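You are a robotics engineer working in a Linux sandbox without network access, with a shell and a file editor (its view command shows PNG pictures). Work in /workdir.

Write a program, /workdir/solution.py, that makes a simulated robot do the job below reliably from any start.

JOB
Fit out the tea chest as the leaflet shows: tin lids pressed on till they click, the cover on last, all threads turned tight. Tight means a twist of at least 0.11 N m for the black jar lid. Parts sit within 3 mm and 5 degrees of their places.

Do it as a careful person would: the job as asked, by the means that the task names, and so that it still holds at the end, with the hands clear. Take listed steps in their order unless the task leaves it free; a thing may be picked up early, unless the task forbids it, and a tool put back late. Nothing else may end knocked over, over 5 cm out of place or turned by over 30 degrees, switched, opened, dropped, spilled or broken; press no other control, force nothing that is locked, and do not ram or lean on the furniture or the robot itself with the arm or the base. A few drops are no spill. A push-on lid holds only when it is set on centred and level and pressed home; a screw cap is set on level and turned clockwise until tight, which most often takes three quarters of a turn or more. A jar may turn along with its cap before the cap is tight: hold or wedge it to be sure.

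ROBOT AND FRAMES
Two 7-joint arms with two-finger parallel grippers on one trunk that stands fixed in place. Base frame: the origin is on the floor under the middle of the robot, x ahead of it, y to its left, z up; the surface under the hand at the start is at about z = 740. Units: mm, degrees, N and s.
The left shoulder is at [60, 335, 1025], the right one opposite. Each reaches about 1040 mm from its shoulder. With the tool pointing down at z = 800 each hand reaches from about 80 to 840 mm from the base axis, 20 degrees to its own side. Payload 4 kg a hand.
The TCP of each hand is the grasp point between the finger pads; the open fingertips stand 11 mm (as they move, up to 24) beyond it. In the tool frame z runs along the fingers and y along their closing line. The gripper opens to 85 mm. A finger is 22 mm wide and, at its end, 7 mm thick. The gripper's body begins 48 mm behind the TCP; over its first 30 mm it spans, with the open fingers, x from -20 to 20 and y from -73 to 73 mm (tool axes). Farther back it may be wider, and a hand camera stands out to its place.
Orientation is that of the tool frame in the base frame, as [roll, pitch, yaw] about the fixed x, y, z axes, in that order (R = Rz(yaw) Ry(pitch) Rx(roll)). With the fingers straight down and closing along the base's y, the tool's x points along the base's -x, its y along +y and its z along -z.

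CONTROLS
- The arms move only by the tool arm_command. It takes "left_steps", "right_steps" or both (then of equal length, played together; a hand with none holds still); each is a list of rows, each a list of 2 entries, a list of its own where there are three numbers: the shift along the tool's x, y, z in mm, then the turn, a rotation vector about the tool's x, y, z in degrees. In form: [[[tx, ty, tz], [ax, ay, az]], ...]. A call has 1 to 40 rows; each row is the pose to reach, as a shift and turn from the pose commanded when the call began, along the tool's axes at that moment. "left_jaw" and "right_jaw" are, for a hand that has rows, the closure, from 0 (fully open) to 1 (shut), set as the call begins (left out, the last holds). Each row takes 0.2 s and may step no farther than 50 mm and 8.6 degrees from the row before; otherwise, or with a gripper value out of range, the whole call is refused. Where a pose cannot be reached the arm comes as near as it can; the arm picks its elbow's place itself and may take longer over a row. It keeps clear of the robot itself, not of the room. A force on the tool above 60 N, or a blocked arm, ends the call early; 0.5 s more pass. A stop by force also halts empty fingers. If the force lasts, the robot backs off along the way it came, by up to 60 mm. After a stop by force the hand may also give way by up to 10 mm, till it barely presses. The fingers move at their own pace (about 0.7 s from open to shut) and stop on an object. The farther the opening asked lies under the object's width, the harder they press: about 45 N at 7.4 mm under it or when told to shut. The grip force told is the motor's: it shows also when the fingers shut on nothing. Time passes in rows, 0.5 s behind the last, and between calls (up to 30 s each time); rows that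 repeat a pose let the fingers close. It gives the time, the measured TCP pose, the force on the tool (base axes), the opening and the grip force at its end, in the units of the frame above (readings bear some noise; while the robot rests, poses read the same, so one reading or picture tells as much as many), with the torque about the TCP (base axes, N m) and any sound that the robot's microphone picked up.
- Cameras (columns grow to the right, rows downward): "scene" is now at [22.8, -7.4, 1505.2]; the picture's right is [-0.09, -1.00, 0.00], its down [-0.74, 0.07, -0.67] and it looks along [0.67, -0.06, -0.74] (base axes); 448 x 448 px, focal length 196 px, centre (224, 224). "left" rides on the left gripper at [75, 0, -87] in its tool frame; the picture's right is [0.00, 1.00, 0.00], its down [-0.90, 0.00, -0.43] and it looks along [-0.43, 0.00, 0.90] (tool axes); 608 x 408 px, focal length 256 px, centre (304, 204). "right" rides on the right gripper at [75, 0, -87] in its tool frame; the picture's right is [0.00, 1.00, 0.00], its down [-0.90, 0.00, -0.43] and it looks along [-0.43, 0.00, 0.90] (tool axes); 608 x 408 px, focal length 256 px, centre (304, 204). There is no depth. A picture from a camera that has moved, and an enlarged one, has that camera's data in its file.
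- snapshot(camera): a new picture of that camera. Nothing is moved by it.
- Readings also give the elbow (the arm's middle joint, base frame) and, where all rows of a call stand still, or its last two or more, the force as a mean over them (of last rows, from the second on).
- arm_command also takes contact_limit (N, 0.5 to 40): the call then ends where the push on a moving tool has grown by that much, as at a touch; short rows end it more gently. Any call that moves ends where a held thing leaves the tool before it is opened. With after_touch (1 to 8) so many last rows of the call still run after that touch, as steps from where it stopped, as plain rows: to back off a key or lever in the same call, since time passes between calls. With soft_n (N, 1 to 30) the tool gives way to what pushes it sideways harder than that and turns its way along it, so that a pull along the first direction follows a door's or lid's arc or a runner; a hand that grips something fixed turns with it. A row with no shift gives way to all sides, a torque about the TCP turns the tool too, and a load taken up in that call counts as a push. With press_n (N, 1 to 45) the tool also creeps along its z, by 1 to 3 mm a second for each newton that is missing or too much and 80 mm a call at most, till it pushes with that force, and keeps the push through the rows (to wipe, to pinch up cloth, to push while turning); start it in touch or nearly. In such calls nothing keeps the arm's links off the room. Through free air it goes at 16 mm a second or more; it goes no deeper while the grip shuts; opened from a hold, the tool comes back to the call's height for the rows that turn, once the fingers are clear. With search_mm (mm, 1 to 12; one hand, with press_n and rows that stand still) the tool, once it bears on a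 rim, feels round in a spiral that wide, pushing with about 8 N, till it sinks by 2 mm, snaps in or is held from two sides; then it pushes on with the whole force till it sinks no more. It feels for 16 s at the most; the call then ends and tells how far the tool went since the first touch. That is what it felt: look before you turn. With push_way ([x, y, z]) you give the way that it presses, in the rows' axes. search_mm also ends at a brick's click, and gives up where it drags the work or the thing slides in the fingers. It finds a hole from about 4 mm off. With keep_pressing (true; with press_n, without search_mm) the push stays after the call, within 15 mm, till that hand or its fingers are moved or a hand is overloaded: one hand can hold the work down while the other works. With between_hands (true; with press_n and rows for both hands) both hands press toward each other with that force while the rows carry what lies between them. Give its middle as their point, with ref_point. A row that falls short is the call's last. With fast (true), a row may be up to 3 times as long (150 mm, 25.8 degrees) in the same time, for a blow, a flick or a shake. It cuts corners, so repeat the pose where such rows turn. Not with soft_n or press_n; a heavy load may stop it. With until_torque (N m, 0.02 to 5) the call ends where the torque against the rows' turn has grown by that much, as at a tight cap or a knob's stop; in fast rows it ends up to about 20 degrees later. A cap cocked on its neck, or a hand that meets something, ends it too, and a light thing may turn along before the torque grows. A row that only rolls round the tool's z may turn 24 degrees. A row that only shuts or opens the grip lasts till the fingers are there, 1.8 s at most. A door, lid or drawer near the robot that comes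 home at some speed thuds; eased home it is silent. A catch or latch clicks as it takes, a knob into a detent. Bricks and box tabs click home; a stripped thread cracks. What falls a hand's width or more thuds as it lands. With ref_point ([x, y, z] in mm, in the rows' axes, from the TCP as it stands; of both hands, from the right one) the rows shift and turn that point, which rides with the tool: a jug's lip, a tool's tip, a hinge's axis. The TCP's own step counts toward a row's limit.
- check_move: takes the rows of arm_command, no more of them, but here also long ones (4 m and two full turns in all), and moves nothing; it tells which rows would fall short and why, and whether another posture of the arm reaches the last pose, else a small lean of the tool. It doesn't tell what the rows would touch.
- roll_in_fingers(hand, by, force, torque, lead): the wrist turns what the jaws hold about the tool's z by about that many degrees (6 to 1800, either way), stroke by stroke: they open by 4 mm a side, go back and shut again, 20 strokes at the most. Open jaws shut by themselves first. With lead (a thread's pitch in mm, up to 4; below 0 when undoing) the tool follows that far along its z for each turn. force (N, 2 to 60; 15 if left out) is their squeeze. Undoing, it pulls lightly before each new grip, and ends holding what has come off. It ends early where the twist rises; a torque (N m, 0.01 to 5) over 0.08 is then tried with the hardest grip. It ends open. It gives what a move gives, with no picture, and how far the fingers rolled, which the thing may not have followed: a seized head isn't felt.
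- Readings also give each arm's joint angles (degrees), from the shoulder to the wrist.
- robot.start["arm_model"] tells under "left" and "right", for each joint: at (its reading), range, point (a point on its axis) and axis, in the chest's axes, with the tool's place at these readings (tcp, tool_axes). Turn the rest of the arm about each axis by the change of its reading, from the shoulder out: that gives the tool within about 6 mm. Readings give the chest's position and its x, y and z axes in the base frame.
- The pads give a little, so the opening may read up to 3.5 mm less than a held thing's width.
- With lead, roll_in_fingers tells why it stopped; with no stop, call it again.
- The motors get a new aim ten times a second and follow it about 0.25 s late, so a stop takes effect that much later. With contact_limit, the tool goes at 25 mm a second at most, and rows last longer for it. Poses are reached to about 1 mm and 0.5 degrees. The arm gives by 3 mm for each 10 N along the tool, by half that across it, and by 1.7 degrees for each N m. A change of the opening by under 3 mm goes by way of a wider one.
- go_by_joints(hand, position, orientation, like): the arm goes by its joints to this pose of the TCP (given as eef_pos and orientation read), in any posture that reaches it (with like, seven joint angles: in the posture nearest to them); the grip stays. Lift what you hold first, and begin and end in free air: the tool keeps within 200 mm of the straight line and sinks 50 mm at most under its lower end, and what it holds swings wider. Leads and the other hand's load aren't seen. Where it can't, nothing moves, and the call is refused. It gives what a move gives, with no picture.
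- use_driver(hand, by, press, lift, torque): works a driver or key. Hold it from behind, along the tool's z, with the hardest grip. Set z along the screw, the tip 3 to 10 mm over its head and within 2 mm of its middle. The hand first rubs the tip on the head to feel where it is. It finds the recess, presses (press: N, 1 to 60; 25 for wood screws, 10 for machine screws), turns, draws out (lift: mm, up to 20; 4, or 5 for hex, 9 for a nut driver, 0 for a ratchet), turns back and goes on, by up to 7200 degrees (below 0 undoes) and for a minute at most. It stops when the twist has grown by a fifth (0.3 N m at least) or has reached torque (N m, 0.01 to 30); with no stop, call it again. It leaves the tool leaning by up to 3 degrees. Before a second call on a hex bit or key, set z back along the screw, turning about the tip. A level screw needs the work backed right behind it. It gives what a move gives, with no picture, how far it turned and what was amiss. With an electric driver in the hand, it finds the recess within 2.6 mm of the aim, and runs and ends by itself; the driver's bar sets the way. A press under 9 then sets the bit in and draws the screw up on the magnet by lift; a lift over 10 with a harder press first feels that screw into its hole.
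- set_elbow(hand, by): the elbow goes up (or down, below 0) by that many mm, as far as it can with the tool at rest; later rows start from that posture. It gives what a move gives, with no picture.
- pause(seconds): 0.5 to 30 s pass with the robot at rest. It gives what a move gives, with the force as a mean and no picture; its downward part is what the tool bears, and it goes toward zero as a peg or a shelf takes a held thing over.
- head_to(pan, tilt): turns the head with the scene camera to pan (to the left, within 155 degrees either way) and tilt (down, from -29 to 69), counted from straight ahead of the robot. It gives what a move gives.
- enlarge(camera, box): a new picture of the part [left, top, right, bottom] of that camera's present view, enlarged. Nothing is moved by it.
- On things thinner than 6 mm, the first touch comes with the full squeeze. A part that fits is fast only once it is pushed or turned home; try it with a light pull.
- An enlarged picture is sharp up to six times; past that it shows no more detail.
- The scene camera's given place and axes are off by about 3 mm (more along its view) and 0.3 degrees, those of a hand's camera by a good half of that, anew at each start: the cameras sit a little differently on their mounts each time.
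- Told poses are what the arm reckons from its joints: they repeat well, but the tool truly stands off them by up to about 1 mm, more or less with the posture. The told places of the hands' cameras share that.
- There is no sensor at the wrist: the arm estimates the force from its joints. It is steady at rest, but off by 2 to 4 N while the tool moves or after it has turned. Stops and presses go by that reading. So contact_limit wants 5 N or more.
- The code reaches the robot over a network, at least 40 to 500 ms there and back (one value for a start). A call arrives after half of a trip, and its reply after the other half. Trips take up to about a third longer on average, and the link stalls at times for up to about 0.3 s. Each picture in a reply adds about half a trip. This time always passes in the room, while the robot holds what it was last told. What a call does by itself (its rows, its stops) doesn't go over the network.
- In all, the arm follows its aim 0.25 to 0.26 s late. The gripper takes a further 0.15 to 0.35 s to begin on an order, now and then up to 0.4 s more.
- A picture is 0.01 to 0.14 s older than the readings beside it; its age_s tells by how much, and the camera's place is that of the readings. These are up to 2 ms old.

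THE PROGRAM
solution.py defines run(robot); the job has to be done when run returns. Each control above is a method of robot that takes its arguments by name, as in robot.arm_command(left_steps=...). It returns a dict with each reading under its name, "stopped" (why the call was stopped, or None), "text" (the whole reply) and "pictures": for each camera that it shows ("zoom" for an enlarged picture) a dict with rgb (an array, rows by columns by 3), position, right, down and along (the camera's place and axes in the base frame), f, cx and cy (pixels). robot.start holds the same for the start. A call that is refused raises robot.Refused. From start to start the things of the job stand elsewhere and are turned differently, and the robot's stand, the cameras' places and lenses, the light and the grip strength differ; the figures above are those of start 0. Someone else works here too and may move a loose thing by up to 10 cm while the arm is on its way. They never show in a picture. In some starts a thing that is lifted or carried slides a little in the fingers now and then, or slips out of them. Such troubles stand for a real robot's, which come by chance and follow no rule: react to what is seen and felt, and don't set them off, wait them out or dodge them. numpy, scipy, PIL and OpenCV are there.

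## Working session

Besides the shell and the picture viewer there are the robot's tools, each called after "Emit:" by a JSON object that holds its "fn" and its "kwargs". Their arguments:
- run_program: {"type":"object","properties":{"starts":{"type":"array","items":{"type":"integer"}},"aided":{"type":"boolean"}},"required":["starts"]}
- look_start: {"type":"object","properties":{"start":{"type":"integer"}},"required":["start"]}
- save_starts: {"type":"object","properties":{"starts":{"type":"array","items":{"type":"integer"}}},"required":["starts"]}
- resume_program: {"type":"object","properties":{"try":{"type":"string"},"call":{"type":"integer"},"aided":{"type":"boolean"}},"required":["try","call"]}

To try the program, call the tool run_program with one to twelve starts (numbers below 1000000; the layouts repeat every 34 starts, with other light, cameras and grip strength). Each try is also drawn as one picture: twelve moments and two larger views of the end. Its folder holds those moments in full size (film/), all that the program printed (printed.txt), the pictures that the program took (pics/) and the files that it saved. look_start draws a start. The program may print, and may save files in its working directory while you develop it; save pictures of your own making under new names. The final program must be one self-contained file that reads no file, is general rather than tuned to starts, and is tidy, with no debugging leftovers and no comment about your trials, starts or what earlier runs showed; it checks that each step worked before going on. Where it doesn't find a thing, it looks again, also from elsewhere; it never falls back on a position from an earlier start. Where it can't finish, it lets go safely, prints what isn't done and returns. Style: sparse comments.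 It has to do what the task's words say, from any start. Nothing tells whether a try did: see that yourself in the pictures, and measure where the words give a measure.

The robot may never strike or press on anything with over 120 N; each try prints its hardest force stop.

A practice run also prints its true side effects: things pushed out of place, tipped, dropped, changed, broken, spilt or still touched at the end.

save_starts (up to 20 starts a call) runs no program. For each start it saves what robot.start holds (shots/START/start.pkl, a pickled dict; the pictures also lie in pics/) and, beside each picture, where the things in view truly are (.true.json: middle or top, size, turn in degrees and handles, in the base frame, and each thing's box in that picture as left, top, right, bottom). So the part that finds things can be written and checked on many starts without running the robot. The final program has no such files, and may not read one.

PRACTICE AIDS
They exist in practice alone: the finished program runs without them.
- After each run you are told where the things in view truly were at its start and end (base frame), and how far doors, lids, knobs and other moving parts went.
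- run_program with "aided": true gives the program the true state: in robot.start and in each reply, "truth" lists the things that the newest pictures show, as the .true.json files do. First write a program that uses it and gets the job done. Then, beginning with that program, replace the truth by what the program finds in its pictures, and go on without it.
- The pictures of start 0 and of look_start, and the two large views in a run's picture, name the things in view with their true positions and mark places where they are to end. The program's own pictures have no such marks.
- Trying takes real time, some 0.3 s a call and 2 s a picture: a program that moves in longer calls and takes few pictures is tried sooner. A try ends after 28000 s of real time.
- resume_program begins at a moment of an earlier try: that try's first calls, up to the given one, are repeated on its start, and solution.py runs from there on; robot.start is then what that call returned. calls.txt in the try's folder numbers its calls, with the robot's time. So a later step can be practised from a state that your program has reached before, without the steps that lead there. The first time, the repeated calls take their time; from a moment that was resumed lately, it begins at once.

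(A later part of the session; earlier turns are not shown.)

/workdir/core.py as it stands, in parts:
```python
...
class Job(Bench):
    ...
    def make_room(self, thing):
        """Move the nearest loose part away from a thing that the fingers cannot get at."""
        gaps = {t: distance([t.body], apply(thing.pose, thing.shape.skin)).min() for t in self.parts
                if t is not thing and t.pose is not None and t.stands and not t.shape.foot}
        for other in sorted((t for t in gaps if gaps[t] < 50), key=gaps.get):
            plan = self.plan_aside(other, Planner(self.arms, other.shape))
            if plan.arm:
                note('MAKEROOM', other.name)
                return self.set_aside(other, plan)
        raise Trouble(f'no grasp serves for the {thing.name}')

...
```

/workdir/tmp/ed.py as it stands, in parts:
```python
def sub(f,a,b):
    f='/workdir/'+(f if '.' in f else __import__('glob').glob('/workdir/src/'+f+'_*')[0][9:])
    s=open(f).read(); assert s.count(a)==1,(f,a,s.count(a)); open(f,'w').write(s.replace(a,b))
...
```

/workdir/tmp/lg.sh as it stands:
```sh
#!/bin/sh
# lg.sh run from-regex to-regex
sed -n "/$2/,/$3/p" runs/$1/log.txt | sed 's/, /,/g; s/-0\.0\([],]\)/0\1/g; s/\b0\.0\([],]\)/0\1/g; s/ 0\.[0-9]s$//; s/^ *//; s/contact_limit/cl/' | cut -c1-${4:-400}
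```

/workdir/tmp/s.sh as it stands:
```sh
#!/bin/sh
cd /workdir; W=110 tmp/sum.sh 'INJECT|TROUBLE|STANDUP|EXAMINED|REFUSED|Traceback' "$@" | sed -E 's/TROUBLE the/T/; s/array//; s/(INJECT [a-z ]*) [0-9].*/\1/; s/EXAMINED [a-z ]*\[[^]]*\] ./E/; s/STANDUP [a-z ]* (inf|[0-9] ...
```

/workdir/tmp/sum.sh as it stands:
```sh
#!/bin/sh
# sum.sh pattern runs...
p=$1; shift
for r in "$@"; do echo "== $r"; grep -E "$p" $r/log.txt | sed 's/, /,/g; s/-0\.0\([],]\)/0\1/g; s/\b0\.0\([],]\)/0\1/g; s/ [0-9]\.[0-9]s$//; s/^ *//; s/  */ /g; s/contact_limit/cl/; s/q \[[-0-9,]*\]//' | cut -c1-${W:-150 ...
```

Emit:
{"fn": "run_program", "kwargs": {"starts": [148,149,150,151,152,153,154,155,156,157,158,159]}}

```text
start 148: the program ran to its end; ended at 687 s after 419 calls; force stops 0; side effects: none; picture: runs/047_start148/film.png
truly, at the start (base frame, mm): tea chest middle [561.0, 5.0, 764.0], turned -3.0 degrees; long divider middle [724.0, 184.0, 767.0], turned -114.0 degrees; short divider middle [686.0, 201.0, 767.0], turned -114.0 degrees; short divider middle [648.0, 218.0, 767.0], turned -114.0 degrees; green tea tin middle [668.0, -259.0, 770.0], turned -61.0 degrees; red tea tin middle [512.0, -137.0, 770.0], turned -1.0 degrees; blue tea tin middle [622.0, -406.0, 770.0], turned 121.0 degrees; yellow tea tin middle [738.0, -50.0, 770.0], turned -137.0 degrees; honey jar middle [701.0, -171.0, 770.0], turned -144.0 degrees; drip cup middle [556.0, 295.0, 765.0], turned 63.0 degrees; strainer basket middle [555.0, 149.0, 762.0], turned -31.0 degrees; chest cover middle [871.0, 249.0, 774.0], turned -84.0 degrees; green tin lid middle [529.0, -227.0, 747.0], turned 82.0 degrees; red tin lid middle [488.0, -458.0, 747.0], turned -168.0 degrees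; blue tin lid middle [759.0, -523.0, 747.0], turned -47.0 degrees; yellow tin lid middle [604.0, -545.0, 747.0], turned 154.0 degrees
truly, at the end (base frame, mm): tea chest middle [562.0, 5.0, 764.0], turned -4.0 degrees; long divider middle [562.0, 5.0, 769.0], turned -4.0 degrees; short divider middle [531.0, 7.0, 769.0], turned -93.0 degrees; short divider middle [593.0, 3.0, 769.0], turned -94.0 degrees; green tea tin middle [502.0, 39.0, 780.0], turned -5.0 degrees; blue tea tin middle [626.0, 32.0, 780.0], turned -5.0 degrees; yellow tea tin middle [500.0, -22.0, 780.0], turned -5.0 degrees; honey jar middle [561.0, -27.0, 780.0], turned -4.0 degrees; drip cup middle [623.0, -30.0, 775.0], turned 60.0 degrees; strainer basket middle [622.0, -30.0, 790.0], turned -94.0 degrees; chest cover middle [562.0, 5.0, 814.0], turned -4.0 degrees; green tin lid middle [502.0, 39.0, 808.0], turned 78.0 degrees; red tin lid middle [563.0, 35.0, 808.0], turned -172.0 degrees; blue tin lid middle [626.0, 32.0, 808.0], turned -66.0 degrees; yellow tin lid middle [500.0, -22.0, 808.0], turned 150.0 degrees; black jar lid middle [561.0, -27.0, 808.0], turned -127.0 degrees
Trouble with the honey jar: the honey jar was not found.

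start 149: the program ran to its end; ended at 657 s after 401 calls; force stops 0; side effects: none; picture: runs/047_start149/film.png
truly, at the start (base frame, mm): tea chest middle [498.0, 64.0, 764.0], turned 45.0 degrees; long divider middle [622.0, 331.0, 767.0], turned -98.0 degrees; short divider middle [581.0, 337.0, 767.0], turned -98.0 degrees; short divider middle [539.0, 343.0, 767.0], turned -98.0 degrees; green tea tin middle [650.0, -131.0, 770.0], turned 14.0 degrees; red tea tin middle [572.0, -128.0, 770.0], turned 167.0 degrees; blue tea tin middle [695.0, -409.0, 770.0], turned 5.0 degrees; yellow tea tin middle [749.0, 56.0, 770.0], turned 77.0 degrees; honey jar middle [729.0, -109.0, 770.0], turned -76.0 degrees; drip cup middle [396.0, 318.0, 765.0], turned -171.0 degrees; strainer basket middle [506.0, 501.0, 762.0], turned 146.0 degrees; chest cover middle [814.0, 297.0, 774.0], turned 127.0 degrees; green tin lid middle [587.0, -452.0, 747.0], turned 0.0 degrees; red tin lid middle [676.0, -230.0, 747.0], turned 164.0 degrees; blue tin lid middle [468.0, -412.0, 747.0], turned 119.0 degrees; yellow tin lid middle [512.0, -305.0, 747.0], turned -169.0 degrees
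truly, at the end (base frame, mm): tea chest middle [498.0, 64.0, 764.0], turned 45.0 degrees; long divider middle [497.0, 65.0, 769.0], turned -135.0 degrees; short divider middle [475.0, 43.0, 769.0], turned -46.0 degrees; short divider middle [520.0, 87.0, 769.0], turned -45.0 degrees; green tea tin middle [432.0, 43.0, 780.0], turned 45.0 degrees; red tea tin middle [476.0, 86.0, 780.0], turned 44.0 degrees; blue tea tin middle [519.0, 130.0, 780.0], turned 44.0 degrees; yellow tea tin middle [475.0, -2.0, 780.0], turned 44.0 degrees; honey jar middle [519.0, 43.0, 780.0], turned 44.0 degrees; drip cup middle [564.0, 86.0, 775.0], turned -142.0 degrees; strainer basket middle [565.0, 86.0, 790.0], turned 100.0 degrees; chest cover middle [497.0, 64.0, 814.0], turned 45.0 degrees; green tin lid middle [432.0, 43.0, 808.0], turned -7.0 degrees; red tin lid middle [476.0, 86.0, 808.0], turned 163.0 degrees; blue tin lid middle [519.0, 130.0, 808.0], turned 122.0 degrees; yellow tin lid middle [475.0, -2.0, 808.0], turned -169.0 degrees

start 150: the program ran to its end; ended at 1211 s after 610 calls; force stops 0; side effects: none; picture: runs/047_start150/film.png
truly, at the start (base frame, mm): tea chest middle [572.0, 86.0, 764.0], turned -18.0 degrees; long divider middle [694.0, 328.0, 767.0], turned -94.0 degrees; short divider middle [652.0, 331.0, 767.0], turned -94.0 degrees; short divider middle [610.0, 334.0, 767.0], turned -94.0 degrees; green tea tin middle [753.0, 57.0, 770.0], turned 115.0 degrees; red tea tin middle [782.0, -283.0, 770.0], turned -20.0 degrees; blue tea tin middle [488.0, -269.0, 770.0], turned -119.0 degrees; yellow tea tin middle [677.0, -259.0, 770.0], turned -68.0 degrees; honey jar middle [671.0, -63.0, 770.0], turned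 106.0 degrees; drip cup middle [534.0, 380.0, 765.0], turned 141.0 degrees; strainer basket middle [637.0, 550.0, 762.0], turned -20.0 degrees; chest cover middle [855.0, 229.0, 774.0], turned -18.0 degrees; green tin lid middle [420.0, -372.0, 747.0], turned 83.0 degrees; red tin lid middle [588.0, -354.0, 747.0], turned -132.0 degrees; blue tin lid middle [544.0, -106.0, 747.0], turned 47.0 degrees; yellow tin lid middle [568.0, -474.0, 747.0], turned 108.0 degrees
truly, at the end (base frame, mm): tea chest middle [572.0, 86.0, 764.0], turned -19.0 degrees; long divider middle [572.0, 86.0, 769.0], turned -19.0 degrees; short divider middle [601.0, 76.0, 769.0], turned -108.0 degrees; short divider middle [542.0, 96.0, 769.0], turned -109.0 degrees; green tea tin middle [522.0, 135.0, 780.0], turned -18.0 degrees; red tea tin middle [582.0, 115.0, 780.0], turned -18.0 degrees; blue tea tin middle [641.0, 95.0, 780.0], turned -19.0 degrees; yellow tea tin middle [502.0, 77.0, 780.0], turned -20.0 degrees; honey jar middle [562.0, 57.0, 780.0], turned -19.0 degrees; drip cup middle [620.0, 36.0, 775.0], turned 123.0 degrees; strainer basket middle [620.0, 37.0, 790.0], turned -69.0 degrees; chest cover middle [572.0, 86.0, 814.0], turned -18.0 degrees; green tin lid middle [522.0, 135.0, 808.0], turned 80.0 degrees; red tin lid middle [582.0, 115.0, 808.0], turned -105.0 degrees; blue tin lid middle [641.0, 95.0, 808.0], turned 74.0 degrees; yellow tin lid middle [502.0, 77.0, 808.0], turned 86.0 degrees
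Trouble with the honey jar: the honey jar was not found.
Trouble with the yellow tin: the right arm did not get through (stopped in row 10 (right hand): the held thing left the tool; the commanded pose is now the measured one).
Trouble with the yellow tin: the yellow tin sits askew in the fingers.

start 151: the program ran to its end; ended at 668 s after 409 calls; force stops 0; side effects: none; picture: runs/047_start151/film.png
truly, at the start (base frame, mm): tea chest middle [567.0, 59.0, 764.0], turned -176.0 degrees; long divider middle [627.0, 343.0, 767.0], turned -94.0 degrees; short divider middle [585.0, 346.0, 767.0], turned -94.0 degrees; short divider middle [543.0, 349.0, 767.0], turned -94.0 degrees; green tea tin middle [483.0, -395.0, 770.0], turned 145.0 degrees; red tea tin middle [690.0, -183.0, 770.0], turned -103.0 degrees; blue tea tin middle [680.0, -253.0, 770.0], turned -90.0 degrees; yellow tea tin middle [609.0, -75.0, 770.0], turned -25.0 degrees; honey jar middle [745.0, 16.0, 770.0], turned 8.0 degrees; drip cup middle [799.0, 415.0, 765.0], turned 114.0 degrees; strainer basket middle [521.0, 216.0, 762.0], turned 167.0 degrees; chest cover middle [817.0, 235.0, 774.0], turned -148.0 degrees; green tin lid middle [426.0, -77.0, 747.0], turned 139.0 degrees; red tin lid middle [574.0, -361.0, 747.0], turned -110.0 degrees; blue tin lid middle [734.0, -364.0, 747.0], turned 45.0 degrees; yellow tin lid middle [546.0, -197.0, 747.0], turned -121.0 degrees
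truly, at the end (base frame, mm): tea chest middle [567.0, 58.0, 764.0], turned -176.0 degrees; long divider middle [567.0, 58.0, 769.0], turned 4.0 degrees; short divider middle [599.0, 60.0, 769.0], turned -86.0 degrees; short divider middle [536.0, 56.0, 769.0], turned -86.0 degrees; green tea tin middle [631.0, 31.0, 780.0], turned -176.0 degrees; red tea tin middle [570.0, 28.0, 780.0], turned -176.0 degrees; blue tea tin middle [507.0, 23.0, 780.0], turned -176.0 degrees; yellow tea tin middle [626.0, 95.0, 780.0], turned -176.0 degrees; honey jar middle [565.0, 89.0, 780.0], turned -177.0 degrees; drip cup middle [504.0, 85.0, 775.0], turned 118.0 degrees; strainer basket middle [503.0, 84.0, 790.0], turned 110.0 degrees; chest cover middle [567.0, 58.0, 814.0], turned -176.0 degrees; green tin lid middle [631.0, 31.0, 808.0], turned 143.0 degrees; red tin lid middle [570.0, 28.0, 808.0], turned -106.0 degrees; blue tin lid middle [507.0, 23.0, 808.0], turned 49.0 degrees; yellow tin lid middle [626.0, 95.0, 808.0], turned -118.0 degrees

start 152: the program ran to its end; ended at 674 s after 402 calls; force stops 0; side effects: none; picture: runs/047_start152/film.png
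truly, at the start (base frame, mm): tea chest middle [585.0, 48.0, 764.0], turned -6.0 degrees; long divider middle [689.0, 282.0, 767.0], turned -93.0 degrees; short divider middle [647.0, 285.0, 767.0], turned -93.0 degrees; short divider middle [605.0, 287.0, 767.0], turned -93.0 degrees; green tea tin middle [534.0, -397.0, 770.0], turned 63.0 degrees; red tea tin middle [684.0, -122.0, 770.0], turned 120.0 degrees; blue tea tin middle [775.0, -259.0, 770.0], turned -37.0 degrees; yellow tea tin middle [637.0, -288.0, 770.0], turned -161.0 degrees; honey jar middle [768.0, -8.0, 770.0], turned 131.0 degrees; drip cup middle [551.0, 432.0, 765.0], turned -95.0 degrees; strainer basket middle [427.0, 182.0, 762.0], turned -67.0 degrees; chest cover middle [860.0, 287.0, 774.0], turned -122.0 degrees; green tin lid middle [675.0, -383.0, 747.0], turned 26.0 degrees; red tin lid middle [731.0, -527.0, 747.0], turned 62.0 degrees; blue tin lid middle [423.0, -266.0, 747.0], turned -1.0 degrees; yellow tin lid middle [514.0, -105.0, 747.0], turned -38.0 degrees
truly, at the end (base frame, mm): tea chest middle [585.0, 48.0, 764.0], turned -7.0 degrees; long divider middle [585.0, 48.0, 769.0], turned -7.0 degrees; short divider middle [553.0, 52.0, 769.0], turned -97.0 degrees; short divider middle [616.0, 44.0, 769.0], turned -96.0 degrees; green tea tin middle [526.0, 85.0, 780.0], turned -6.0 degrees; red tea tin middle [588.0, 78.0, 780.0], turned -7.0 degrees; blue tea tin middle [650.0, 72.0, 780.0], turned -5.0 degrees; yellow tea tin middle [519.0, 25.0, 780.0], turned -6.0 degrees; honey jar middle [580.0, 16.0, 780.0], turned -7.0 degrees; drip cup middle [643.0, 9.0, 775.0], turned -102.0 degrees; strainer basket middle [642.0, 10.0, 790.0], turned -74.0 degrees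; chest cover middle [585.0, 47.0, 814.0], turned 174.0 degrees; green tin lid middle [526.0, 85.0, 808.0], turned 19.0 degrees; red tin lid middle [588.0, 78.0, 808.0], turned 26.0 degrees; blue tin lid middle [650.0, 72.0, 808.0], turned 142.0 degrees; yellow tin lid middle [519.0, 25.0, 808.0], turned -30.0 degrees

start 153: the program ran to its end; ended at 750 s after 419 calls; force stops 0; side effects: none; picture: runs/047_start153/film.png
truly, at the start (base frame, mm): tea chest middle [605.0, 48.0, 764.0], turned 88.0 degrees; long divider middle [670.0, 267.0, 767.0], turned -60.0 degrees; short divider middle [634.0, 246.0, 767.0], turned -60.0 degrees; short divider middle [597.0, 224.0, 767.0], turned -60.0 degrees; green tea tin middle [615.0, -117.0, 770.0], turned -1.0 degrees; red tea tin middle [402.0, 33.0, 770.0], turned 120.0 degrees; blue tea tin middle [446.0, -303.0, 770.0], turned -122.0 degrees; yellow tea tin middle [519.0, -180.0, 770.0], turned -29.0 degrees; honey jar middle [744.0, -84.0, 770.0], turned -132.0 degrees; drip cup middle [695.0, 494.0, 765.0], turned -150.0 degrees; strainer basket middle [395.0, 151.0, 762.0], turned 71.0 degrees; chest cover middle [865.0, 264.0, 774.0], turned 130.0 degrees; green tin lid middle [589.0, -316.0, 747.0], turned 27.0 degrees; red tin lid middle [673.0, -341.0, 747.0], turned -11.0 degrees; blue tin lid middle [754.0, -335.0, 747.0], turned 112.0 degrees; yellow tin lid middle [419.0, -468.0, 747.0], turned 107.0 degrees
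truly, at the end (base frame, mm): tea chest middle [605.0, 48.0, 764.0], turned 88.0 degrees; long divider middle [604.0, 48.0, 769.0], turned -92.0 degrees; short divider middle [606.0, 79.0, 769.0], turned -2.0 degrees; short divider middle [603.0, 16.0, 769.0], turned -2.0 degrees; green tea tin middle [571.0, -13.0, 780.0], turned 89.0 degrees; red tea tin middle [573.0, 49.0, 780.0], turned 88.0 degrees; blue tea tin middle [576.0, 111.0, 780.0], turned 87.0 degrees; yellow tea tin middle [633.0, -16.0, 780.0], turned 88.0 degrees; honey jar middle [636.0, 46.0, 780.0], turned 87.0 degrees; drip cup middle [638.0, 108.0, 775.0], turned -152.0 degrees; strainer basket middle [639.0, 108.0, 790.0], turned 82.0 degrees; chest cover middle [605.0, 47.0, 814.0], turned 88.0 degrees; green tin lid middle [571.0, -13.0, 808.0], turned 24.0 degrees; red tin lid middle [573.0, 49.0, 808.0], turned 3.0 degrees; blue tin lid middle [576.0, 111.0, 808.0], turned 123.0 degrees; yellow tin lid middle [633.0, -16.0, 808.0], turned 104.0 degrees

start 154: the program ran to its end; ended at 713 s after 421 calls; force stops 0; side effects: none; picture: runs/047_start154/film.png
truly, at the start (base frame, mm): tea chest middle [584.0, 45.0, 764.0], turned 2.0 degrees; long divider middle [620.0, 235.0, 767.0], turned -89.0 degrees; short divider middle [578.0, 234.0, 767.0], turned -89.0 degrees; short divider middle [536.0, 234.0, 767.0], turned -89.0 degrees; green tea tin middle [428.0, -367.0, 770.0], turned -123.0 degrees; red tea tin middle [701.0, -72.0, 770.0], turned -96.0 degrees; blue tea tin middle [654.0, -186.0, 770.0], turned 61.0 degrees; yellow tea tin middle [748.0, 7.0, 770.0], turned -56.0 degrees; honey jar middle [438.0, -83.0, 770.0], turned -94.0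 degrees; drip cup middle [530.0, 451.0, 765.0], turned -73.0 degrees; strainer basket middle [689.0, 353.0, 762.0], turned 21.0 degrees; chest cover middle [865.0, 187.0, 774.0], turned 2.0 degrees; green tin lid middle [612.0, -293.0, 747.0], turned 142.0 degrees; red tin lid middle [604.0, -393.0, 747.0], turned -109.0 degrees; blue tin lid middle [478.0, -246.0, 747.0], turned -81.0 degrees; yellow tin lid middle [709.0, -264.0, 747.0], turned 95.0 degrees
truly, at the end (base frame, mm): tea chest middle [586.0, 46.0, 764.0], turned -1.0 degrees; long divider middle [586.0, 47.0, 769.0], turned -1.0 degrees; short divider middle [554.0, 47.0, 769.0], turned -91.0 degrees; short divider middle [617.0, 46.0, 769.0], turned -91.0 degrees; green tea tin middle [523.0, 79.0, 780.0], turned -2.0 degrees; red tea tin middle [586.0, 78.0, 780.0], turned -1.0 degrees; blue tea tin middle [648.0, 77.0, 780.0], turned -2.0 degrees; yellow tea tin middle [522.0, 17.0, 780.0], turned -1.0 degrees; honey jar middle [586.0, 15.0, 780.0], turned -3.0 degrees; drip cup middle [648.0, 15.0, 775.0], turned 165.0 degrees; strainer basket middle [647.0, 15.0, 790.0], turned -41.0 degrees; chest cover middle [586.0, 47.0, 814.0], turned -1.0 degrees; green tin lid middle [523.0, 79.0, 808.0], turned 143.0 degrees; red tin lid middle [586.0, 78.0, 808.0], turned -109.0 degrees; blue tin lid middle [648.0, 77.0, 808.0], turned -173.0 degrees; yellow tin lid middle [522.0, 17.0, 808.0], turned 93.0 degrees
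Trouble with the blue tin: the blue tin was not found.

start 155: the program ran to its end; ended at 1343 s after 635 calls; force stops 0; side effects: none; picture: runs/047_start155/film.png
truly, at the start (base frame, mm): tea chest middle [651.0, -13.0, 764.0], turned -88.0 degrees; long divider middle [678.0, 285.0, 767.0], turned -90.0 degrees; short divider middle [636.0, 284.0, 767.0], turned -90.0 degrees; short divider middle [594.0, 284.0, 767.0], turned -90.0 degrees; green tea tin middle [648.0, -219.0, 770.0], turned -169.0 degrees; red tea tin middle [511.0, 60.0, 770.0], turned 177.0 degrees; blue tea tin middle [386.0, -195.0, 770.0], turned -131.0 degrees; yellow tea tin middle [615.0, -312.0, 770.0], turned -96.0 degrees; honey jar middle [787.0, -45.0, 770.0], turned -41.0 degrees; drip cup middle [905.0, 406.0, 765.0], turned 65.0 degrees; strainer basket middle [495.0, 444.0, 762.0], turned 81.0 degrees; chest cover middle [845.0, 149.0, 774.0], turned -2.0 degrees; green tin lid middle [645.0, -578.0, 747.0], turned 111.0 degrees; red tin lid middle [756.0, -458.0, 747.0], turned -79.0 degrees; blue tin lid middle [419.0, -332.0, 747.0], turned -74.0 degrees; yellow tin lid middle [726.0, -367.0, 747.0], turned 65.0 degrees
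truly, at the end (base frame, mm): tea chest middle [651.0, -13.0, 764.0], turned -88.0 degrees; long divider middle [652.0, -13.0, 769.0], turned -88.0 degrees; short divider middle [653.0, -44.0, 769.0], turned -178.0 degrees; short divider middle [650.0, 19.0, 769.0], turned 2.0 degrees; green tea tin middle [680.0, 50.0, 780.0], turned -88.0 degrees; red tea tin middle [682.0, -12.0, 780.0], turned -89.0 degrees; blue tea tin middle [684.0, -75.0, 780.0], turned -88.0 degrees; yellow tea tin middle [619.0, 47.0, 780.0], turned -88.0 degrees; honey jar middle [621.0, -14.0, 780.0], turned -88.0 degrees; drip cup middle [623.0, -76.0, 775.0], turned -23.0 degrees; strainer basket middle [622.0, -77.0, 790.0], turned -3.0 degrees; chest cover middle [652.0, -13.0, 814.0], turned -88.0 degrees; green tin lid middle [680.0, 50.0, 808.0], turned 113.0 degrees; red tin lid middle [682.0, -12.0, 808.0], turned -32.0 degrees; blue tin lid middle [684.0, -75.0, 808.0], turned -71.0 degrees; yellow tin lid middle [619.0, 47.0, 808.0], turned 67.0 degrees
Trouble with the honey jar: the right arm did not get through (stopped in row 8 (right hand): the held thing left the tool; the commanded pose is now the measured one).
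Trouble with the black jar lid: the black jar lid was not found.
Trouble with the strainer: the left arm did not get through (stopped in row 8 (left hand): the held thing left the tool; the commanded pose is now the measured one).
Trouble with the strainer: the left arm did not get through (stopped (left hand): the held thing left the tool; the commanded pose is now the measured one).
Trouble with the strainer: the left arm did not get through (stopped in row 4 (left hand): the held thing left the tool; the commanded pose is now the measured one).
Trouble with the strainer: the strainer is not in the fingers.

start 156: the program ran to its end; ended at 711 s after 420 calls; force stops 0; side effects: none; picture: runs/047_start156/film.png
truly, at the start (base frame, mm): tea chest middle [472.0, 54.0, 764.0], turned -143.0 degrees; long divider middle [615.0, 302.0, 767.0], turned -75.0 degrees; short divider middle [574.0, 291.0, 767.0], turned -75.0 degrees; short divider middle [534.0, 280.0, 767.0], turned -75.0 degrees; green tea tin middle [449.0, -398.0, 770.0], turned 158.0 degrees; red tea tin middle [470.0, -188.0, 770.0], turned 16.0 degrees; blue tea tin middle [755.0, -449.0, 770.0], turned -48.0 degrees; yellow tea tin middle [552.0, -450.0, 770.0], turned 45.0 degrees; honey jar middle [744.0, -237.0, 770.0], turned 177.0 degrees; drip cup middle [741.0, 369.0, 765.0], turned 83.0 degrees; strainer basket middle [450.0, 349.0, 762.0], turned 90.0 degrees; chest cover middle [838.0, 170.0, 774.0], turned 170.0 degrees; green tin lid middle [663.0, -121.0, 747.0], turned -115.0 degrees; red tin lid middle [646.0, -534.0, 747.0], turned 119.0 degrees; blue tin lid middle [562.0, -331.0, 747.0], turned 62.0 degrees; yellow tin lid middle [653.0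, -378.0, 747.0], turned -169.0 degrees
truly, at the end (base frame, mm): tea chest middle [472.0, 54.0, 764.0], turned -143.0 degrees; long divider middle [473.0, 53.0, 769.0], turned -143.0 degrees; short divider middle [498.0, 72.0, 769.0], turned -53.0 degrees; short divider middle [448.0, 34.0, 769.0], turned -53.0 degrees; green tea tin middle [541.0, 66.0, 780.0], turned -144.0 degrees; red tea tin middle [491.0, 29.0, 780.0], turned -144.0 degrees; blue tea tin middle [442.0, -8.0, 780.0], turned -142.0 degrees; yellow tea tin middle [504.0, 116.0, 780.0], turned -143.0 degrees; honey jar middle [454.0, 78.0, 780.0], turned -144.0 degrees; drip cup middle [405.0, 41.0, 775.0], turned 89.0 degrees; strainer basket middle [405.0, 42.0, 790.0], turned 82.0 degrees; chest cover middle [473.0, 53.0, 814.0], turned -143.0 degrees; green tin lid middle [541.0, 66.0, 808.0], turned -108.0 degrees; red tin lid middle [491.0, 29.0, 808.0], turned 126.0 degrees; blue tin lid middle [442.0, -8.0, 808.0], turned 69.0 degrees; yellow tin lid middle [504.0, 116.0, 808.0], turned 152.0 degrees
Trouble with the strainer: the strainer was not found.

start 157: the program ran to its end; ended at 787 s after 422 calls; force stops 0; side effects: none; picture: runs/047_start157/film.png
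truly, at the start (base frame, mm): tea chest middle [515.0, 137.0, 764.0], turned 39.0 degrees; long divider middle [700.0, 360.0, 767.0], turned -100.0 degrees; short divider middle [658.0, 367.0, 767.0], turned -100.0 degrees; short divider middle [617.0, 374.0, 767.0], turned -100.0 degrees; green tea tin middle [777.0, -77.0, 770.0], turned 86.0 degrees; red tea tin middle [402.0, -288.0, 770.0], turned 29.0 degrees; blue tea tin middle [479.0, -87.0, 770.0], turned -47.0 degrees; yellow tea tin middle [696.0, 131.0, 770.0], turned 39.0 degrees; honey jar middle [806.0, 64.0, 770.0], turned -116.0 degrees; drip cup middle [452.0, 517.0, 765.0], turned 178.0 degrees; strainer basket middle [726.0, 526.0, 762.0], turned 50.0 degrees; chest cover middle [877.0, 319.0, 774.0], turned -136.0 degrees; green tin lid middle [713.0, -258.0, 747.0], turned 38.0 degrees; red tin lid middle [572.0, -121.0, 747.0], turned -151.0 degrees; blue tin lid middle [782.0, -373.0, 747.0], turned -90.0 degrees; yellow tin lid middle [668.0, -124.0, 747.0], turned -151.0 degrees
truly, at the end (base frame, mm): tea chest middle [515.0, 137.0, 764.0], turned 39.0 degrees; long divider middle [515.0, 138.0, 769.0], turned -141.0 degrees; short divider middle [540.0, 157.0, 769.0], turned -51.0 degrees; short divider middle [491.0, 118.0, 769.0], turned 129.0 degrees; green tea tin middle [447.0, 123.0, 780.0], turned 38.0 degrees; red tea tin middle [496.0, 162.0, 780.0], turned 39.0 degrees; blue tea tin middle [543.0, 200.0, 780.0], turned 39.0 degrees; yellow tea tin middle [486.0, 73.0, 780.0], turned 40.0 degrees; honey jar middle [535.0, 113.0, 780.0], turned 39.0 degrees; drip cup middle [582.0, 152.0, 775.0], turned 96.0 degrees; strainer basket middle [582.0, 153.0, 790.0], turned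 59.0 degrees; chest cover middle [514.0, 137.0, 814.0], turned -141.0 degrees; green tin lid middle [447.0, 123.0, 808.0], turned 32.0 degrees; red tin lid middle [496.0, 162.0, 808.0], turned -156.0 degrees; blue tin lid middle [543.0, 200.0, 808.0], turned -35.0 degrees; yellow tin lid middle [486.0, 73.0, 808.0], turned -155.0 degrees
Trouble with the yellow tin: the yellow tin was not found.

start 158: the program ran to its end; ended at 768 s after 454 calls; force stops 0; side effects: none; picture: runs/047_start158/film.png
truly, at the start (base frame, mm): tea chest middle [476.0, 59.0, 764.0], turned 156.0 degrees; long divider middle [655.0, 268.0, 767.0], turned -91.0 degrees; short divider middle [613.0, 269.0, 767.0], turned -91.0 degrees; short divider middle [571.0, 269.0, 767.0], turned -91.0 degrees; green tea tin middle [565.0, -271.0, 770.0], turned -98.0 degrees; red tea tin middle [396.0, -378.0, 770.0], turned -24.0 degrees; blue tea tin middle [614.0, -108.0, 770.0], turned 48.0 degrees; yellow tea tin middle [856.0, -453.0, 770.0], turned 131.0 degrees; honey jar middle [637.0, -388.0, 770.0], turned 178.0 degrees; drip cup middle [727.0, 423.0, 765.0], turned 10.0 degrees; strainer basket middle [390.0, 302.0, 762.0], turned 103.0 degrees; chest cover middle [829.0, 176.0, 774.0], turned 142.0 degrees; green tin lid middle [426.0, -202.0, 747.0], turned -39.0 degrees; red tin lid middle [515.0, -388.0, 747.0], turned -91.0 degrees; blue tin lid middle [717.0, -210.0, 747.0], turned 60.0 degrees; yellow tin lid middle [665.0, -507.0, 747.0], turned -60.0 degrees
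truly, at the end (base frame, mm): tea chest middle [476.0, 59.0, 764.0], turned 155.0 degrees; long divider middle [476.0, 58.0, 769.0], turned -25.0 degrees; short divider middle [505.0, 46.0, 769.0], turned -115.0 degrees; short divider middle [448.0, 72.0, 769.0], turned -115.0 degrees; green tea tin middle [520.0, 5.0, 780.0], turned 156.0 degrees; red tea tin middle [464.0, 31.0, 780.0], turned 156.0 degrees; blue tea tin middle [408.0, 56.0, 780.0], turned 155.0 degrees; yellow tea tin middle [546.0, 61.0, 780.0], turned 155.0 degrees; honey jar middle [491.0, 86.0, 780.0], turned 155.0 degrees; drip cup middle [433.0, 113.0, 775.0], turned 15.0 degrees; strainer basket middle [433.0, 112.0, 790.0], turned 63.0 degrees; chest cover middle [477.0, 58.0, 814.0], turned 156.0 degrees; green tin lid middle [520.0, 5.0, 808.0], turned -34.0 degrees; red tin lid middle [464.0, 31.0, 808.0], turned -101.0 degrees; blue tin lid middle [408.0, 56.0, 808.0], turned 75.0 degrees; yellow tin lid middle [546.0, 61.0, 808.0], turned -55.0 degrees
Trouble with the blue lid: the right arm did not get through (stopped in row 14 (right hand): the held thing left the tool; the commanded pose is now the measured one).

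start 159: the program ran to its end; ended at 1446 s after 359 calls; force stops 0; side effects: none; picture: runs/047_start159/film.png
truly, at the start (base frame, mm): tea chest middle [616.0, -4.0, 764.0], turned -90.0 degrees; long divider middle [650.0, 242.0, 767.0], turned -98.0 degrees; short divider middle [608.0, 248.0, 767.0], turned -98.0 degrees; short divider middle [566.0, 253.0, 767.0], turned -98.0 degrees; green tea tin middle [651.0, -551.0, 770.0], turned -124.0 degrees; red tea tin middle [395.0, -65.0, 770.0], turned -115.0 degrees; blue tea tin middle [743.0, -70.0, 770.0], turned -152.0 degrees; yellow tea tin middle [445.0, 50.0, 770.0], turned 69.0 degrees; honey jar middle [729.0, -288.0, 770.0], turned -173.0 degrees; drip cup middle [646.0, 427.0, 765.0], turned 64.0 degrees; strainer basket middle [463.0, 388.0, 762.0], turned 56.0 degrees; chest cover middle [812.0, 215.0, 774.0], turned 116.0 degrees; green tin lid middle [728.0, -168.0, 747.0], turned -121.0 degrees; red tin lid middle [384.0, -189.0, 747.0], turned 7.0 degrees; blue tin lid middle [614.0, -296.0, 747.0], turned 27.0 degrees; yellow tin lid middle [428.0, -406.0, 747.0], turned -60.0 degrees
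truly, at the end (base frame, mm): tea chest middle [616.0, -4.0, 764.0], turned -90.0 degrees; long divider middle [635.0, 244.0, 761.0], turned -98.0 degrees; short divider middle [609.0, 248.0, 767.0], turned -97.0 degrees; short divider middle [567.0, 253.0, 767.0], turned -97.0 degrees; green tea tin middle [651.0, -551.0, 770.0], turned -124.0 degrees; red tea tin middle [395.0, -65.0, 770.0], turned -115.0 degrees; blue tea tin middle [743.0, -70.0, 770.0], turned -152.0 degrees; yellow tea tin middle [445.0, 50.0, 770.0], turned 69.0 degrees; honey jar middle [729.0, -288.0, 770.0], turned -173.0 degrees; drip cup middle [646.0, 427.0, 765.0], turned 64.0 degrees; strainer basket middle [463.0, 388.0, 762.0], turned 56.0 degrees; chest cover middle [393.0, 216.0, 774.0], turned 179.0 degrees; green tin lid middle [728.0, -168.0, 747.0], turned -121.0 degrees; red tin lid middle [384.0, -189.0, 747.0], turned 7.0 degrees; blue tin lid middle [614.0, -296.0, 747.0], turned 27.0 degrees; yellow tin lid middle [428.0, -406.0, 747.0], turned -60.0 degrees
Trouble with the long divider: the long divider is not in the fingers.
Trouble with the long divider: no grasp serves for the long divider.
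Trouble with the long divider: no grasp serves for the long divider.
Trouble with the long divider: no grasp serves for the long divider.
Trouble with the long divider: no grasp serves for the long divider.
Trouble with the long divider: no grasp serves for the long divider.
Trouble with the long divider: no grasp serves for the long divider.
Trouble with the long divider: no grasp serves for the long divider.
Stopped: the long divider could not be fitted. Not done: long divider, left short divider, right short divider, honey jar, drip cup, black jar lid, strainer, yellow tin, blue tin, red tin, green tin, yellow lid, blue lid, red lid, green lid, cover
```

```bash
cd /workdir; tmp/lg.sh 047_start159 'PLAN long' 'CHECKPOINT long divider 1' 260; tmp/s.sh runs/047_start159 runs/047_start155 runs/047_start150; grep -c . runs/047_start159/log.txt; grep -E "EXAMINED|MAKEROOM|STANDUP" runs/047_start159/log.txt
```

```text
PLAN long divider 7.9 left 0
#15 t33.8 l  17 {'jaw': 0.74} [652.0,242.7,866.7] F [2.2,-0.4,-0.5] w 22.4 0.1 q [-13,66,10,66,82]
fit3 p10 long divider d [-0.4,1.4,0.9,0,0,0.14] at [650.2,242.3,748.9] 82.6 share 1.00 n 266 
#17 t36.3 l  4  [650.8,242.6,834.6] F [1.9,-2.8,0.3] w 22.4 0.0 q [-12,68,11,61,81]
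#18 t39.4 l  11 {'cl': 8} [651.2,242.5,792.5] F [-0.3,2.7,-1.8] w 22.4 0.1 q [-12,70,12,56,81]
fit4 p11 long divider d [-0.45,0.05,0.35,0,0,-0.1] at [650.2,242.3,748.4] 82.5 share 0.95 n 244 
#20 t41.6 l  1 {'jaw': 1.0} [651.2,242.5,792.5] F [-0.8,3.1,-1.6] w 8.1 27.4 q [-12,70,12,56,81]
fit5 p12 long divider d [-0.19,-1.54,0.44,0,0,0.14] at [651.7,242.0,748.4] 82.7 share 0.94 n 223 
fit6 p12 long divider HELD d [0.25,-0.01,-0.41,0,-0.25,-0.01] at [651.7,242.1,748.4] 82.7 share 0.95 n 228 
#22 t44.9 l  8  [651.2,242.2,872.2] F [-0.8,4.4,-2.6] w 0.0 21.7 q [-13,66,11,66,81]
TROUBLE the long divider is not in the fingers
#23 t46.3 l  1 {'jaw': 0.88} [651.2,242.3,871.7] F [-0.7,4.7,-2.1] w 10.0 0.0 q [-13,66,11,66,81]
#24 t47.3 l  1  [651.2,242.3,871.7] F [-0.8,4.7,-1.8] w 10.0 0.1 q [-13,66,11,66,81]
CHECKPOINT long divider 1 call 24

== runs/047_start159 | T long divider is not in the fingers | E 0.79 555 [635,244,761],89 | U inf | E 0.81 543 [635,244,762],92 | U inf | TROUBLE no grasp serves for the long divider | E 0.76 508 [635,244,761],91 | U inf | TROUBLE no grasp serves for the long divider | E 0 0 False | E 0 0 False | E 0 0 False | E 0 0 False | E 0 0 False | TROUBLE no grasp serves for the long divider | E 0 0 False | E 0 0 False | E 0 0 False | E 0 0 False | E 0 0 False | TROUBLE no grasp serves for the long divider | E 0 0 False | E 0 0 False | E 0 0 False | E 0 0 False | E 0 0 False | TROUBLE no grasp serves for the long divider | E 0 0 False | E 0 0 False | E 0 0 False | E 0 0 False | E 0 0 False | TROUBLE n
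== runs/047_start155 | T right arm did not get through stopped in row 8 right hand: the held thing left the tool; the co | E 0.93 730 [783,-45 ,769],0 | T black jar lid was not found | T left arm did not get through stopped in row 8 left hand: the held thing left the tool; the comm | E 0.73 300 [596,460,761],180 | U 0 23.1 | T left arm did not get through stopped left hand: the held thing left the tool; the commanded pos | E 0.86 413 [306,246,760],80 | U 57 11 22.5 | T left arm did not get through stopped in row 4 left hand: the held thing left the tool; the comm | E 0.81 562 [326,111,761],80 | U 46 8 21.4 | T strainer is not in the fingers | E 0.71 561 [339 ,120,760],81 | U 45 7 24.9 | E 0.
== runs/047_start150 | T honey jar was not found | T right arm did not get through stopped in row 10 right hand: the held thing left the tool; the c | E 0 0 False | E 0.71 569 [ 694,-217, 766],90 | U 4 23.5 | E 0.89 467 [ 428,-108, 761],179 | U 1 22.7 | T yellow tin sits askew in the fingers | T yellow tin sits askew in the fingers | E 0.94 467 [ 429,-107, 770],179 | U 1 22.7 | E 0.76 689 [ 427,-107, 770],1

331
EXAMINED long divider [635. 235.] 4 0.79 555 (array([635.6, 244.4, 761.8]), 89)
STANDUP long divider inf inf inf
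MAKEROOM cover
EXAMINED long divider [654. 242.] 4 0.81 543 (array([635.8, 244.1, 762.5]), 92)
STANDUP long divider inf inf inf
EXAMINED long divider [635. 235.] 4 0.76 508 (array([635.1, 244.3, 761.9]), 91)
STANDUP long divider inf inf inf
EXAMINED long divider [611. 238.] 4 0.0 0 False
EXAMINED long divider [608. 168.] 4 0.0 0 False
EXAMINED long divider [614. 306.] 4 0.0 0 False
EXAMINED long divider [651. 242.] 4 0.0 0 False
EXAMINED long divider [617.  -5.] 4 0.0 0 False
EXAMINED long divider [609. 240.] 4 0.0 0 False
EXAMINED long divider [614. 162.] 4 0.0 0 False
EXAMINED long divider [608. 300.] 4 0.0 0 False
EXAMINED long divider [651. 242.] 4 0.0 0 False
EXAMINED long divider [617.  -5.] 4 0.0 0 False
EXAMINED long divider [610. 241.] 4 0.0 0 False
EXAMINED long divider [608. 168.] 4 0.0 0 False
EXAMINED long divider [608. 306.] 4 0.0 0 False
EXAMINED long divider [651. 242.] 4 0.0 0 False
EXAMINED long divider [617.  -5.] 4 0.0 0 False
EXAMINED long divider [610. 239.] 4 0.0 0 False
EXAMINED long divider [614. 162.] 4 0.0 0 False
EXAMINED long divider [608. 300.] 4 0.0 0 False
EXAMINED long divider [651. 242.] 4 0.0 0 False
EXAMINED long divider [617.  -5.] 0 0.0 0 False
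EXAMINED long divider [611. 238.] 4 0.0 0 False
EXAMINED long divider [608. 162.] 4 0.0 0 False
EXAMINED long divider [608. 300.] 4 0.0 0 False
EXAMINED long divider [651. 242.] 4 0.0 0 False
EXAMINED long divider [617.  -5.] 4 0.0 0 False
```

View /workdir/runs/047_start159/film.png

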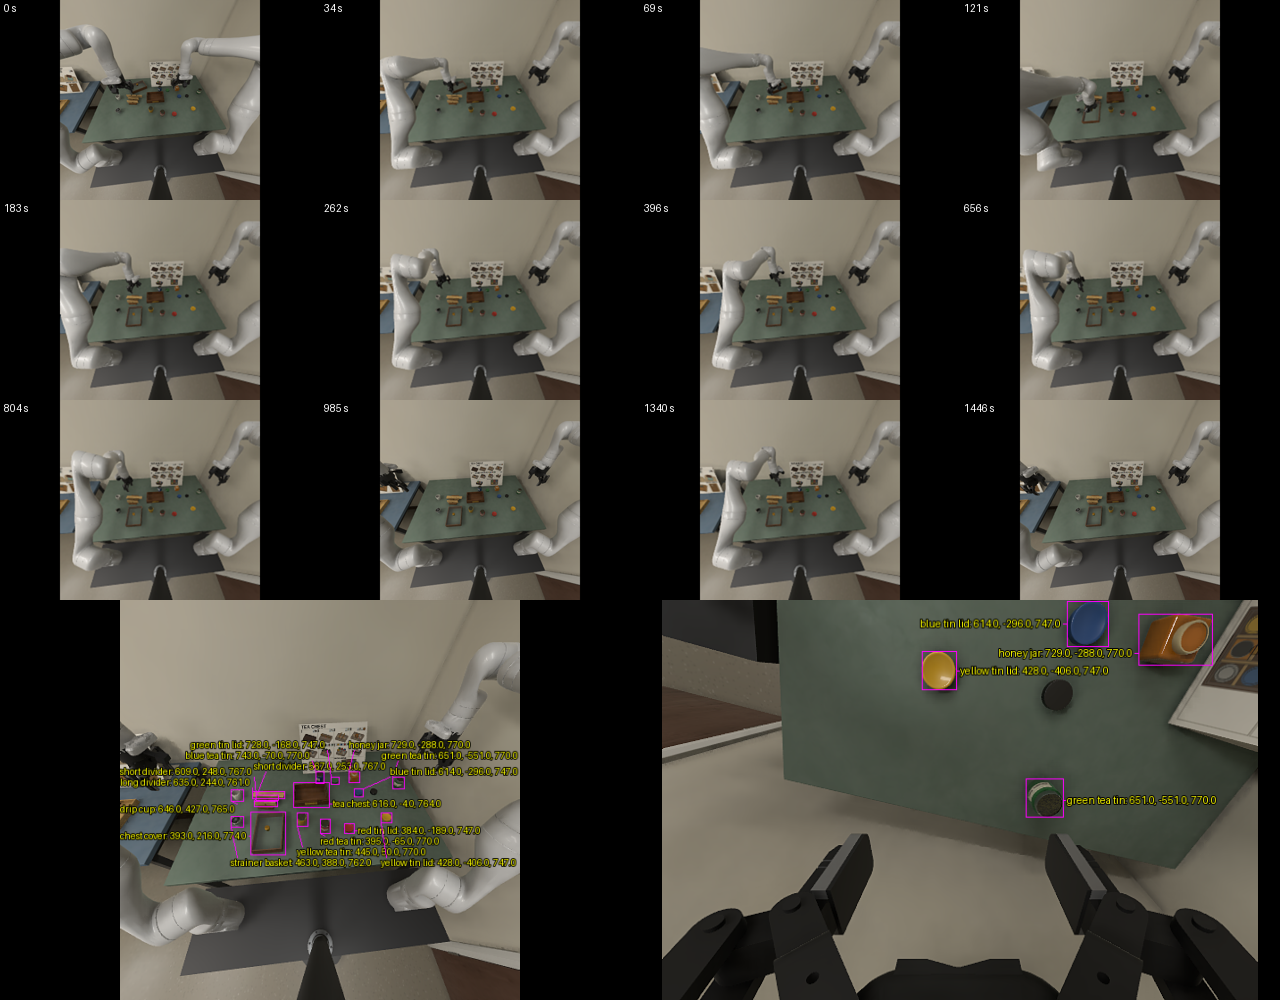

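```bash
cd /workdir/tmp && python3 - <<'E'
from ed import *
sub('h',"if t is not thing and t.pose is not None and t.stands and not t.shape.foot}","if t is not thing and t.pose is not None and t.stands}")
E
cd .. && cat tmp/res.py && tmp/r.sh 047_start159 'long divider 1'; cat src/f_plan.py; grep -n "RACK_SLOT\|^STRAINER\|^LONG_DIV\|^SHORT_DIV" -A3 src/b_parts.py
```

```text
def _which(robot):
    def miss(r):
        d = _pk.load(open(f'/workdir/runs/{r[0]}/dev.pkl', 'rb')); rep = d['calls'][d['cp'][r[1]]['n'] - 1][2]
        return sum(norm(np.subtract(rep[k], robot.start[k])) for k in ('left_eef_pos', 'right_eef_pos'))
    return min(_RES, key=miss)
def _run(robot):
    run, tag = _which(robot)
    job = _restore(robot, run, tag); t = job.by[tag.rstrip(' 0123456789')]
    if tag[-1].isdigit(): t.pose = None
    _ST['limit'] = 3
    job.fit(t); job.park()
runs/047_start159/log.txt:CHECKPOINT long divider 1 call 24
1964 core.py
# ---------------------------------------------------------------- planning

CRUISE = TABLE + 125        # of an empty hand's TCP
CARRY = TABLE + 88          # of a carried thing's underside
MEETING = (500, 0, TABLE + 230)
LEANS = (0, 5, -5, 10, -10, 15, -15, 20, -20, 25, -25, 30, -30, 35, -35, 40, -40, 46, -46, 52, -52)
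ROOM, RELEASE = 14, 6       # how much wider than a part the fingers go to take it and to leave it


@dataclass(eq=False)
class Grasp:
    pose: np.ndarray            # of the tool in the part's frame
    width: float
    cost: float = 0


@dataclass
class Plan:
    cost: float = math.inf
    arm: Arm = None
    grasp: Grasp = None
    goal: np.ndarray = None     # where the part is to be left
    room: float = ROOM


def grasps(shape, leans=LEANS):
    """The ways to take a part by its top."""
    low, high = shape.grip
    for angle, side in product(leans, shape.sides):
        beyond = ((high - low) / 2 - 9 * math.sin(math.radians(abs(angle)))) / math.cos(math.radians(angle))
        pose = frame(z=(low + high) / 2) @ tool_pose(side, angle) @ frame(z=beyond - fingertip(shape.width))
        yield Grasp(pose, shape.width)


def pinches(shape):
    """The ways to take a fallen part from any side: across its body or across its ends."""
    body = shape.blocks[0]
    spans = [(frame(z=body.high / 2, yaw=side), 2 * body.b, 0) for side in shape.sides]
    spans += [(twist([0, 0, shape.height / 2, angle, 0, 0]), shape.height, 10) for angle in (90, -90)]
    shifts = (-48, 48) if body.a > 60 else (0,)
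    for (span, width, cost), x, angle, beyond in product(spans, shifts, range(0, 360, 15), (10, 5, 2)):
        if width + ROOM < FULL_OPENING:
            pose = frame(x) @ span @ tool_pose(0, angle) @ frame(z=beyond - fingertip(width))
            yield Grasp(pose, width, cost + 10 - beyond)


def same_hold(tool, other):
    tips = apply(tool, [0, 0, 15]) - apply(other, [0, 0, 15])
    return norm(tips) < 15 and abs(tool[:3, 1] @ other[:3, 1]) > 0.85 and tool[:3, 2] @ other[:3, 2] > 0.9


def over(tool):
    return raised(tool, max(0, CRUISE - tool[2, 3]))


def aside(tool, way):
    """The pose shifted level toward its camera's side."""
    return frame(*way * unit(tool[:2, 0])) @ tool


class Planner:
    """Chooses grasps that an arm can reach and that keep the hand clear of what stands round."""

    def __init__(self, arms, shape, options=None):
        self.arms, self.shape, self.options = arms, shape, list(options or grasps(shape))

    def coster(self, place, room, bodies, slack=0):
        near = [body for body in bodies if distance([body], place[:3, 3]) < 260]
        rise = CARRY - self.shape.underside(place)

        def cost(arm, tool, width):
            strain = max(arm.strain(tool, slack), arm.strain(over(raised(tool, rise)), slack))
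            if strain == math.inf or apply(tool, hand_skin(width))[:, 2].min() < TABLE + 1:
                return math.inf
            gap = distance(near, apply(tool, np.r_[hand_skin(width + room), fingertips(width)])).min()
            return strain + 40 / gap if gap > 0.8 else math.inf
        return cost

    def ranked(self, *places):
        """The grasps that don't lean too far at any of the places, with their costs, the cheapest first."""
        leans = [(max(lean(place @ grasp.pose) for place in places), grasp) for grasp in self.options]
        return sorted(((angle + grasp.cost, grasp) for angle, grasp in leans if angle < 56), key=lambda pair: pair[0])

    def best(self, start, bodies, goal, neighbours, turns, room=ROOM):
        taking, leaving = self.coster(start, room, bodies), self.coster(goal, RELEASE, neighbours)
        best = Plan()
        for (price, grasp), arm in product(self.ranked(start, goal), self.arms):
            if price >= best.cost:
                break
            first = start @ grasp.pose
            price += taking(arm, first, grasp.width) + arm.effort(first)
            for end in (goal @ frame(yaw=turn) for turn in turns if price < best.cost):
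                cost = price + abs(arm.winding(end @ grasp.pose) - arm.winding(first)) / 60
                if cost < best.cost:
                    cost += leaving(arm, end @ grasp.pose, grasp.width)
                if cost < best.cost:
                    best = Plan(cost, arm, grasp, end, room)
        return best

    def berth(self, arm, grasp, spots, bodies):
        """The pose at one of the spots in which an arm can best leave a part that it holds."""
        for spot in spots:
            cost = self.coster(spot, RELEASE, bodies)
            costs = {turn: cost(arm, spot @ frame(yaw=turn) @ grasp.pose, grasp.width) for turn in range(0, 360, 30)}
            if min(costs.values()) < math.inf:
                return spot @ frame(yaw=min(costs, key=costs.get))
        raise Trouble('no free spot is in reach')

    def relay(self, start, bodies):
        """Plans for one hand to take a fallen part and hold it out, and for the other to take it by its top."""
        taking = self.coster(start, ROOM, bodies)
        firsts = [Plan(price + taking(arm, start @ grasp.pose, grasp.width), arm, grasp)
                  for (price, grasp), arm in product(self.ranked(start), self.arms)]
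        for first in sorted((plan for plan in firsts if plan.cost < math.inf), key=lambda plan: plan.cost):
            second = min(self.meetings(first), key=lambda plan: plan.cost, default=Plan())
            if second.cost < math.inf:
                return first, second
        return Plan(), Plan()

    def meetings(self, first):
        taker = next(arm for arm in self.arms if arm is not first.arm)
        hand = [(first.grasp.pose, gripper(first.grasp.width + ROOM))]
        tools = [frame(*MEETING) @ tool_pose(*angles) for angles in grid(range(0, 360, 30), range(-90, 91, 45))]
        tools = [tool for tool in tools if taker.offer(tool) < math.inf]
        for grasp in grasps(self.shape, (0, 25, -25)):
            gap = distance(hand, apply(grasp.pose, hand_skin(grasp.width + ROOM))).min()
            for tool in tools if gap > 5 else ():
                place = tool @ inv(grasp.pose)
                cost = lean(grasp.pose) + 150 / gap + taker.offer(tool) + first.arm.offer(place @ first.grasp.pose)
                yield Plan(cost, taker, grasp, place)


157:LONG_DIVIDER = divider_shape(92, ((-64.3, 27.7), (0, 25.3), (64.3, 27.7)), ((-31, 28.5), (31, 28.5)))
158:SHORT_DIVIDER = divider_shape(61, ((0, 61),), ((0, 9.5),))
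159-JAR = Shape(
160-    (Block(25, 25, 0, 49, 4), drum(18, 49, 61)),
161-    (wall('honey', *(oblong(23, 23, z) for z in (3, 9, 40, 46))),
--
178:STRAINER = Shape(
179-    (drum(20, 0, 33), drum(24.5, 33, 45)),
180-    (wall('grey', *(circle(19, z, 18) for z in (8, 20, 32))), disc('grey', 20, 45), surround(24, 24, 45, 24)),
181-    loops=((circle(21.45, 45), ANY), (circle(24.3, 45), ANY)),
--
190:RACK_SLOT = Block(52, 24, -8, 8)
191-FLOOR, RIM, PITCH = 10, 48, 62
192-
193-
```

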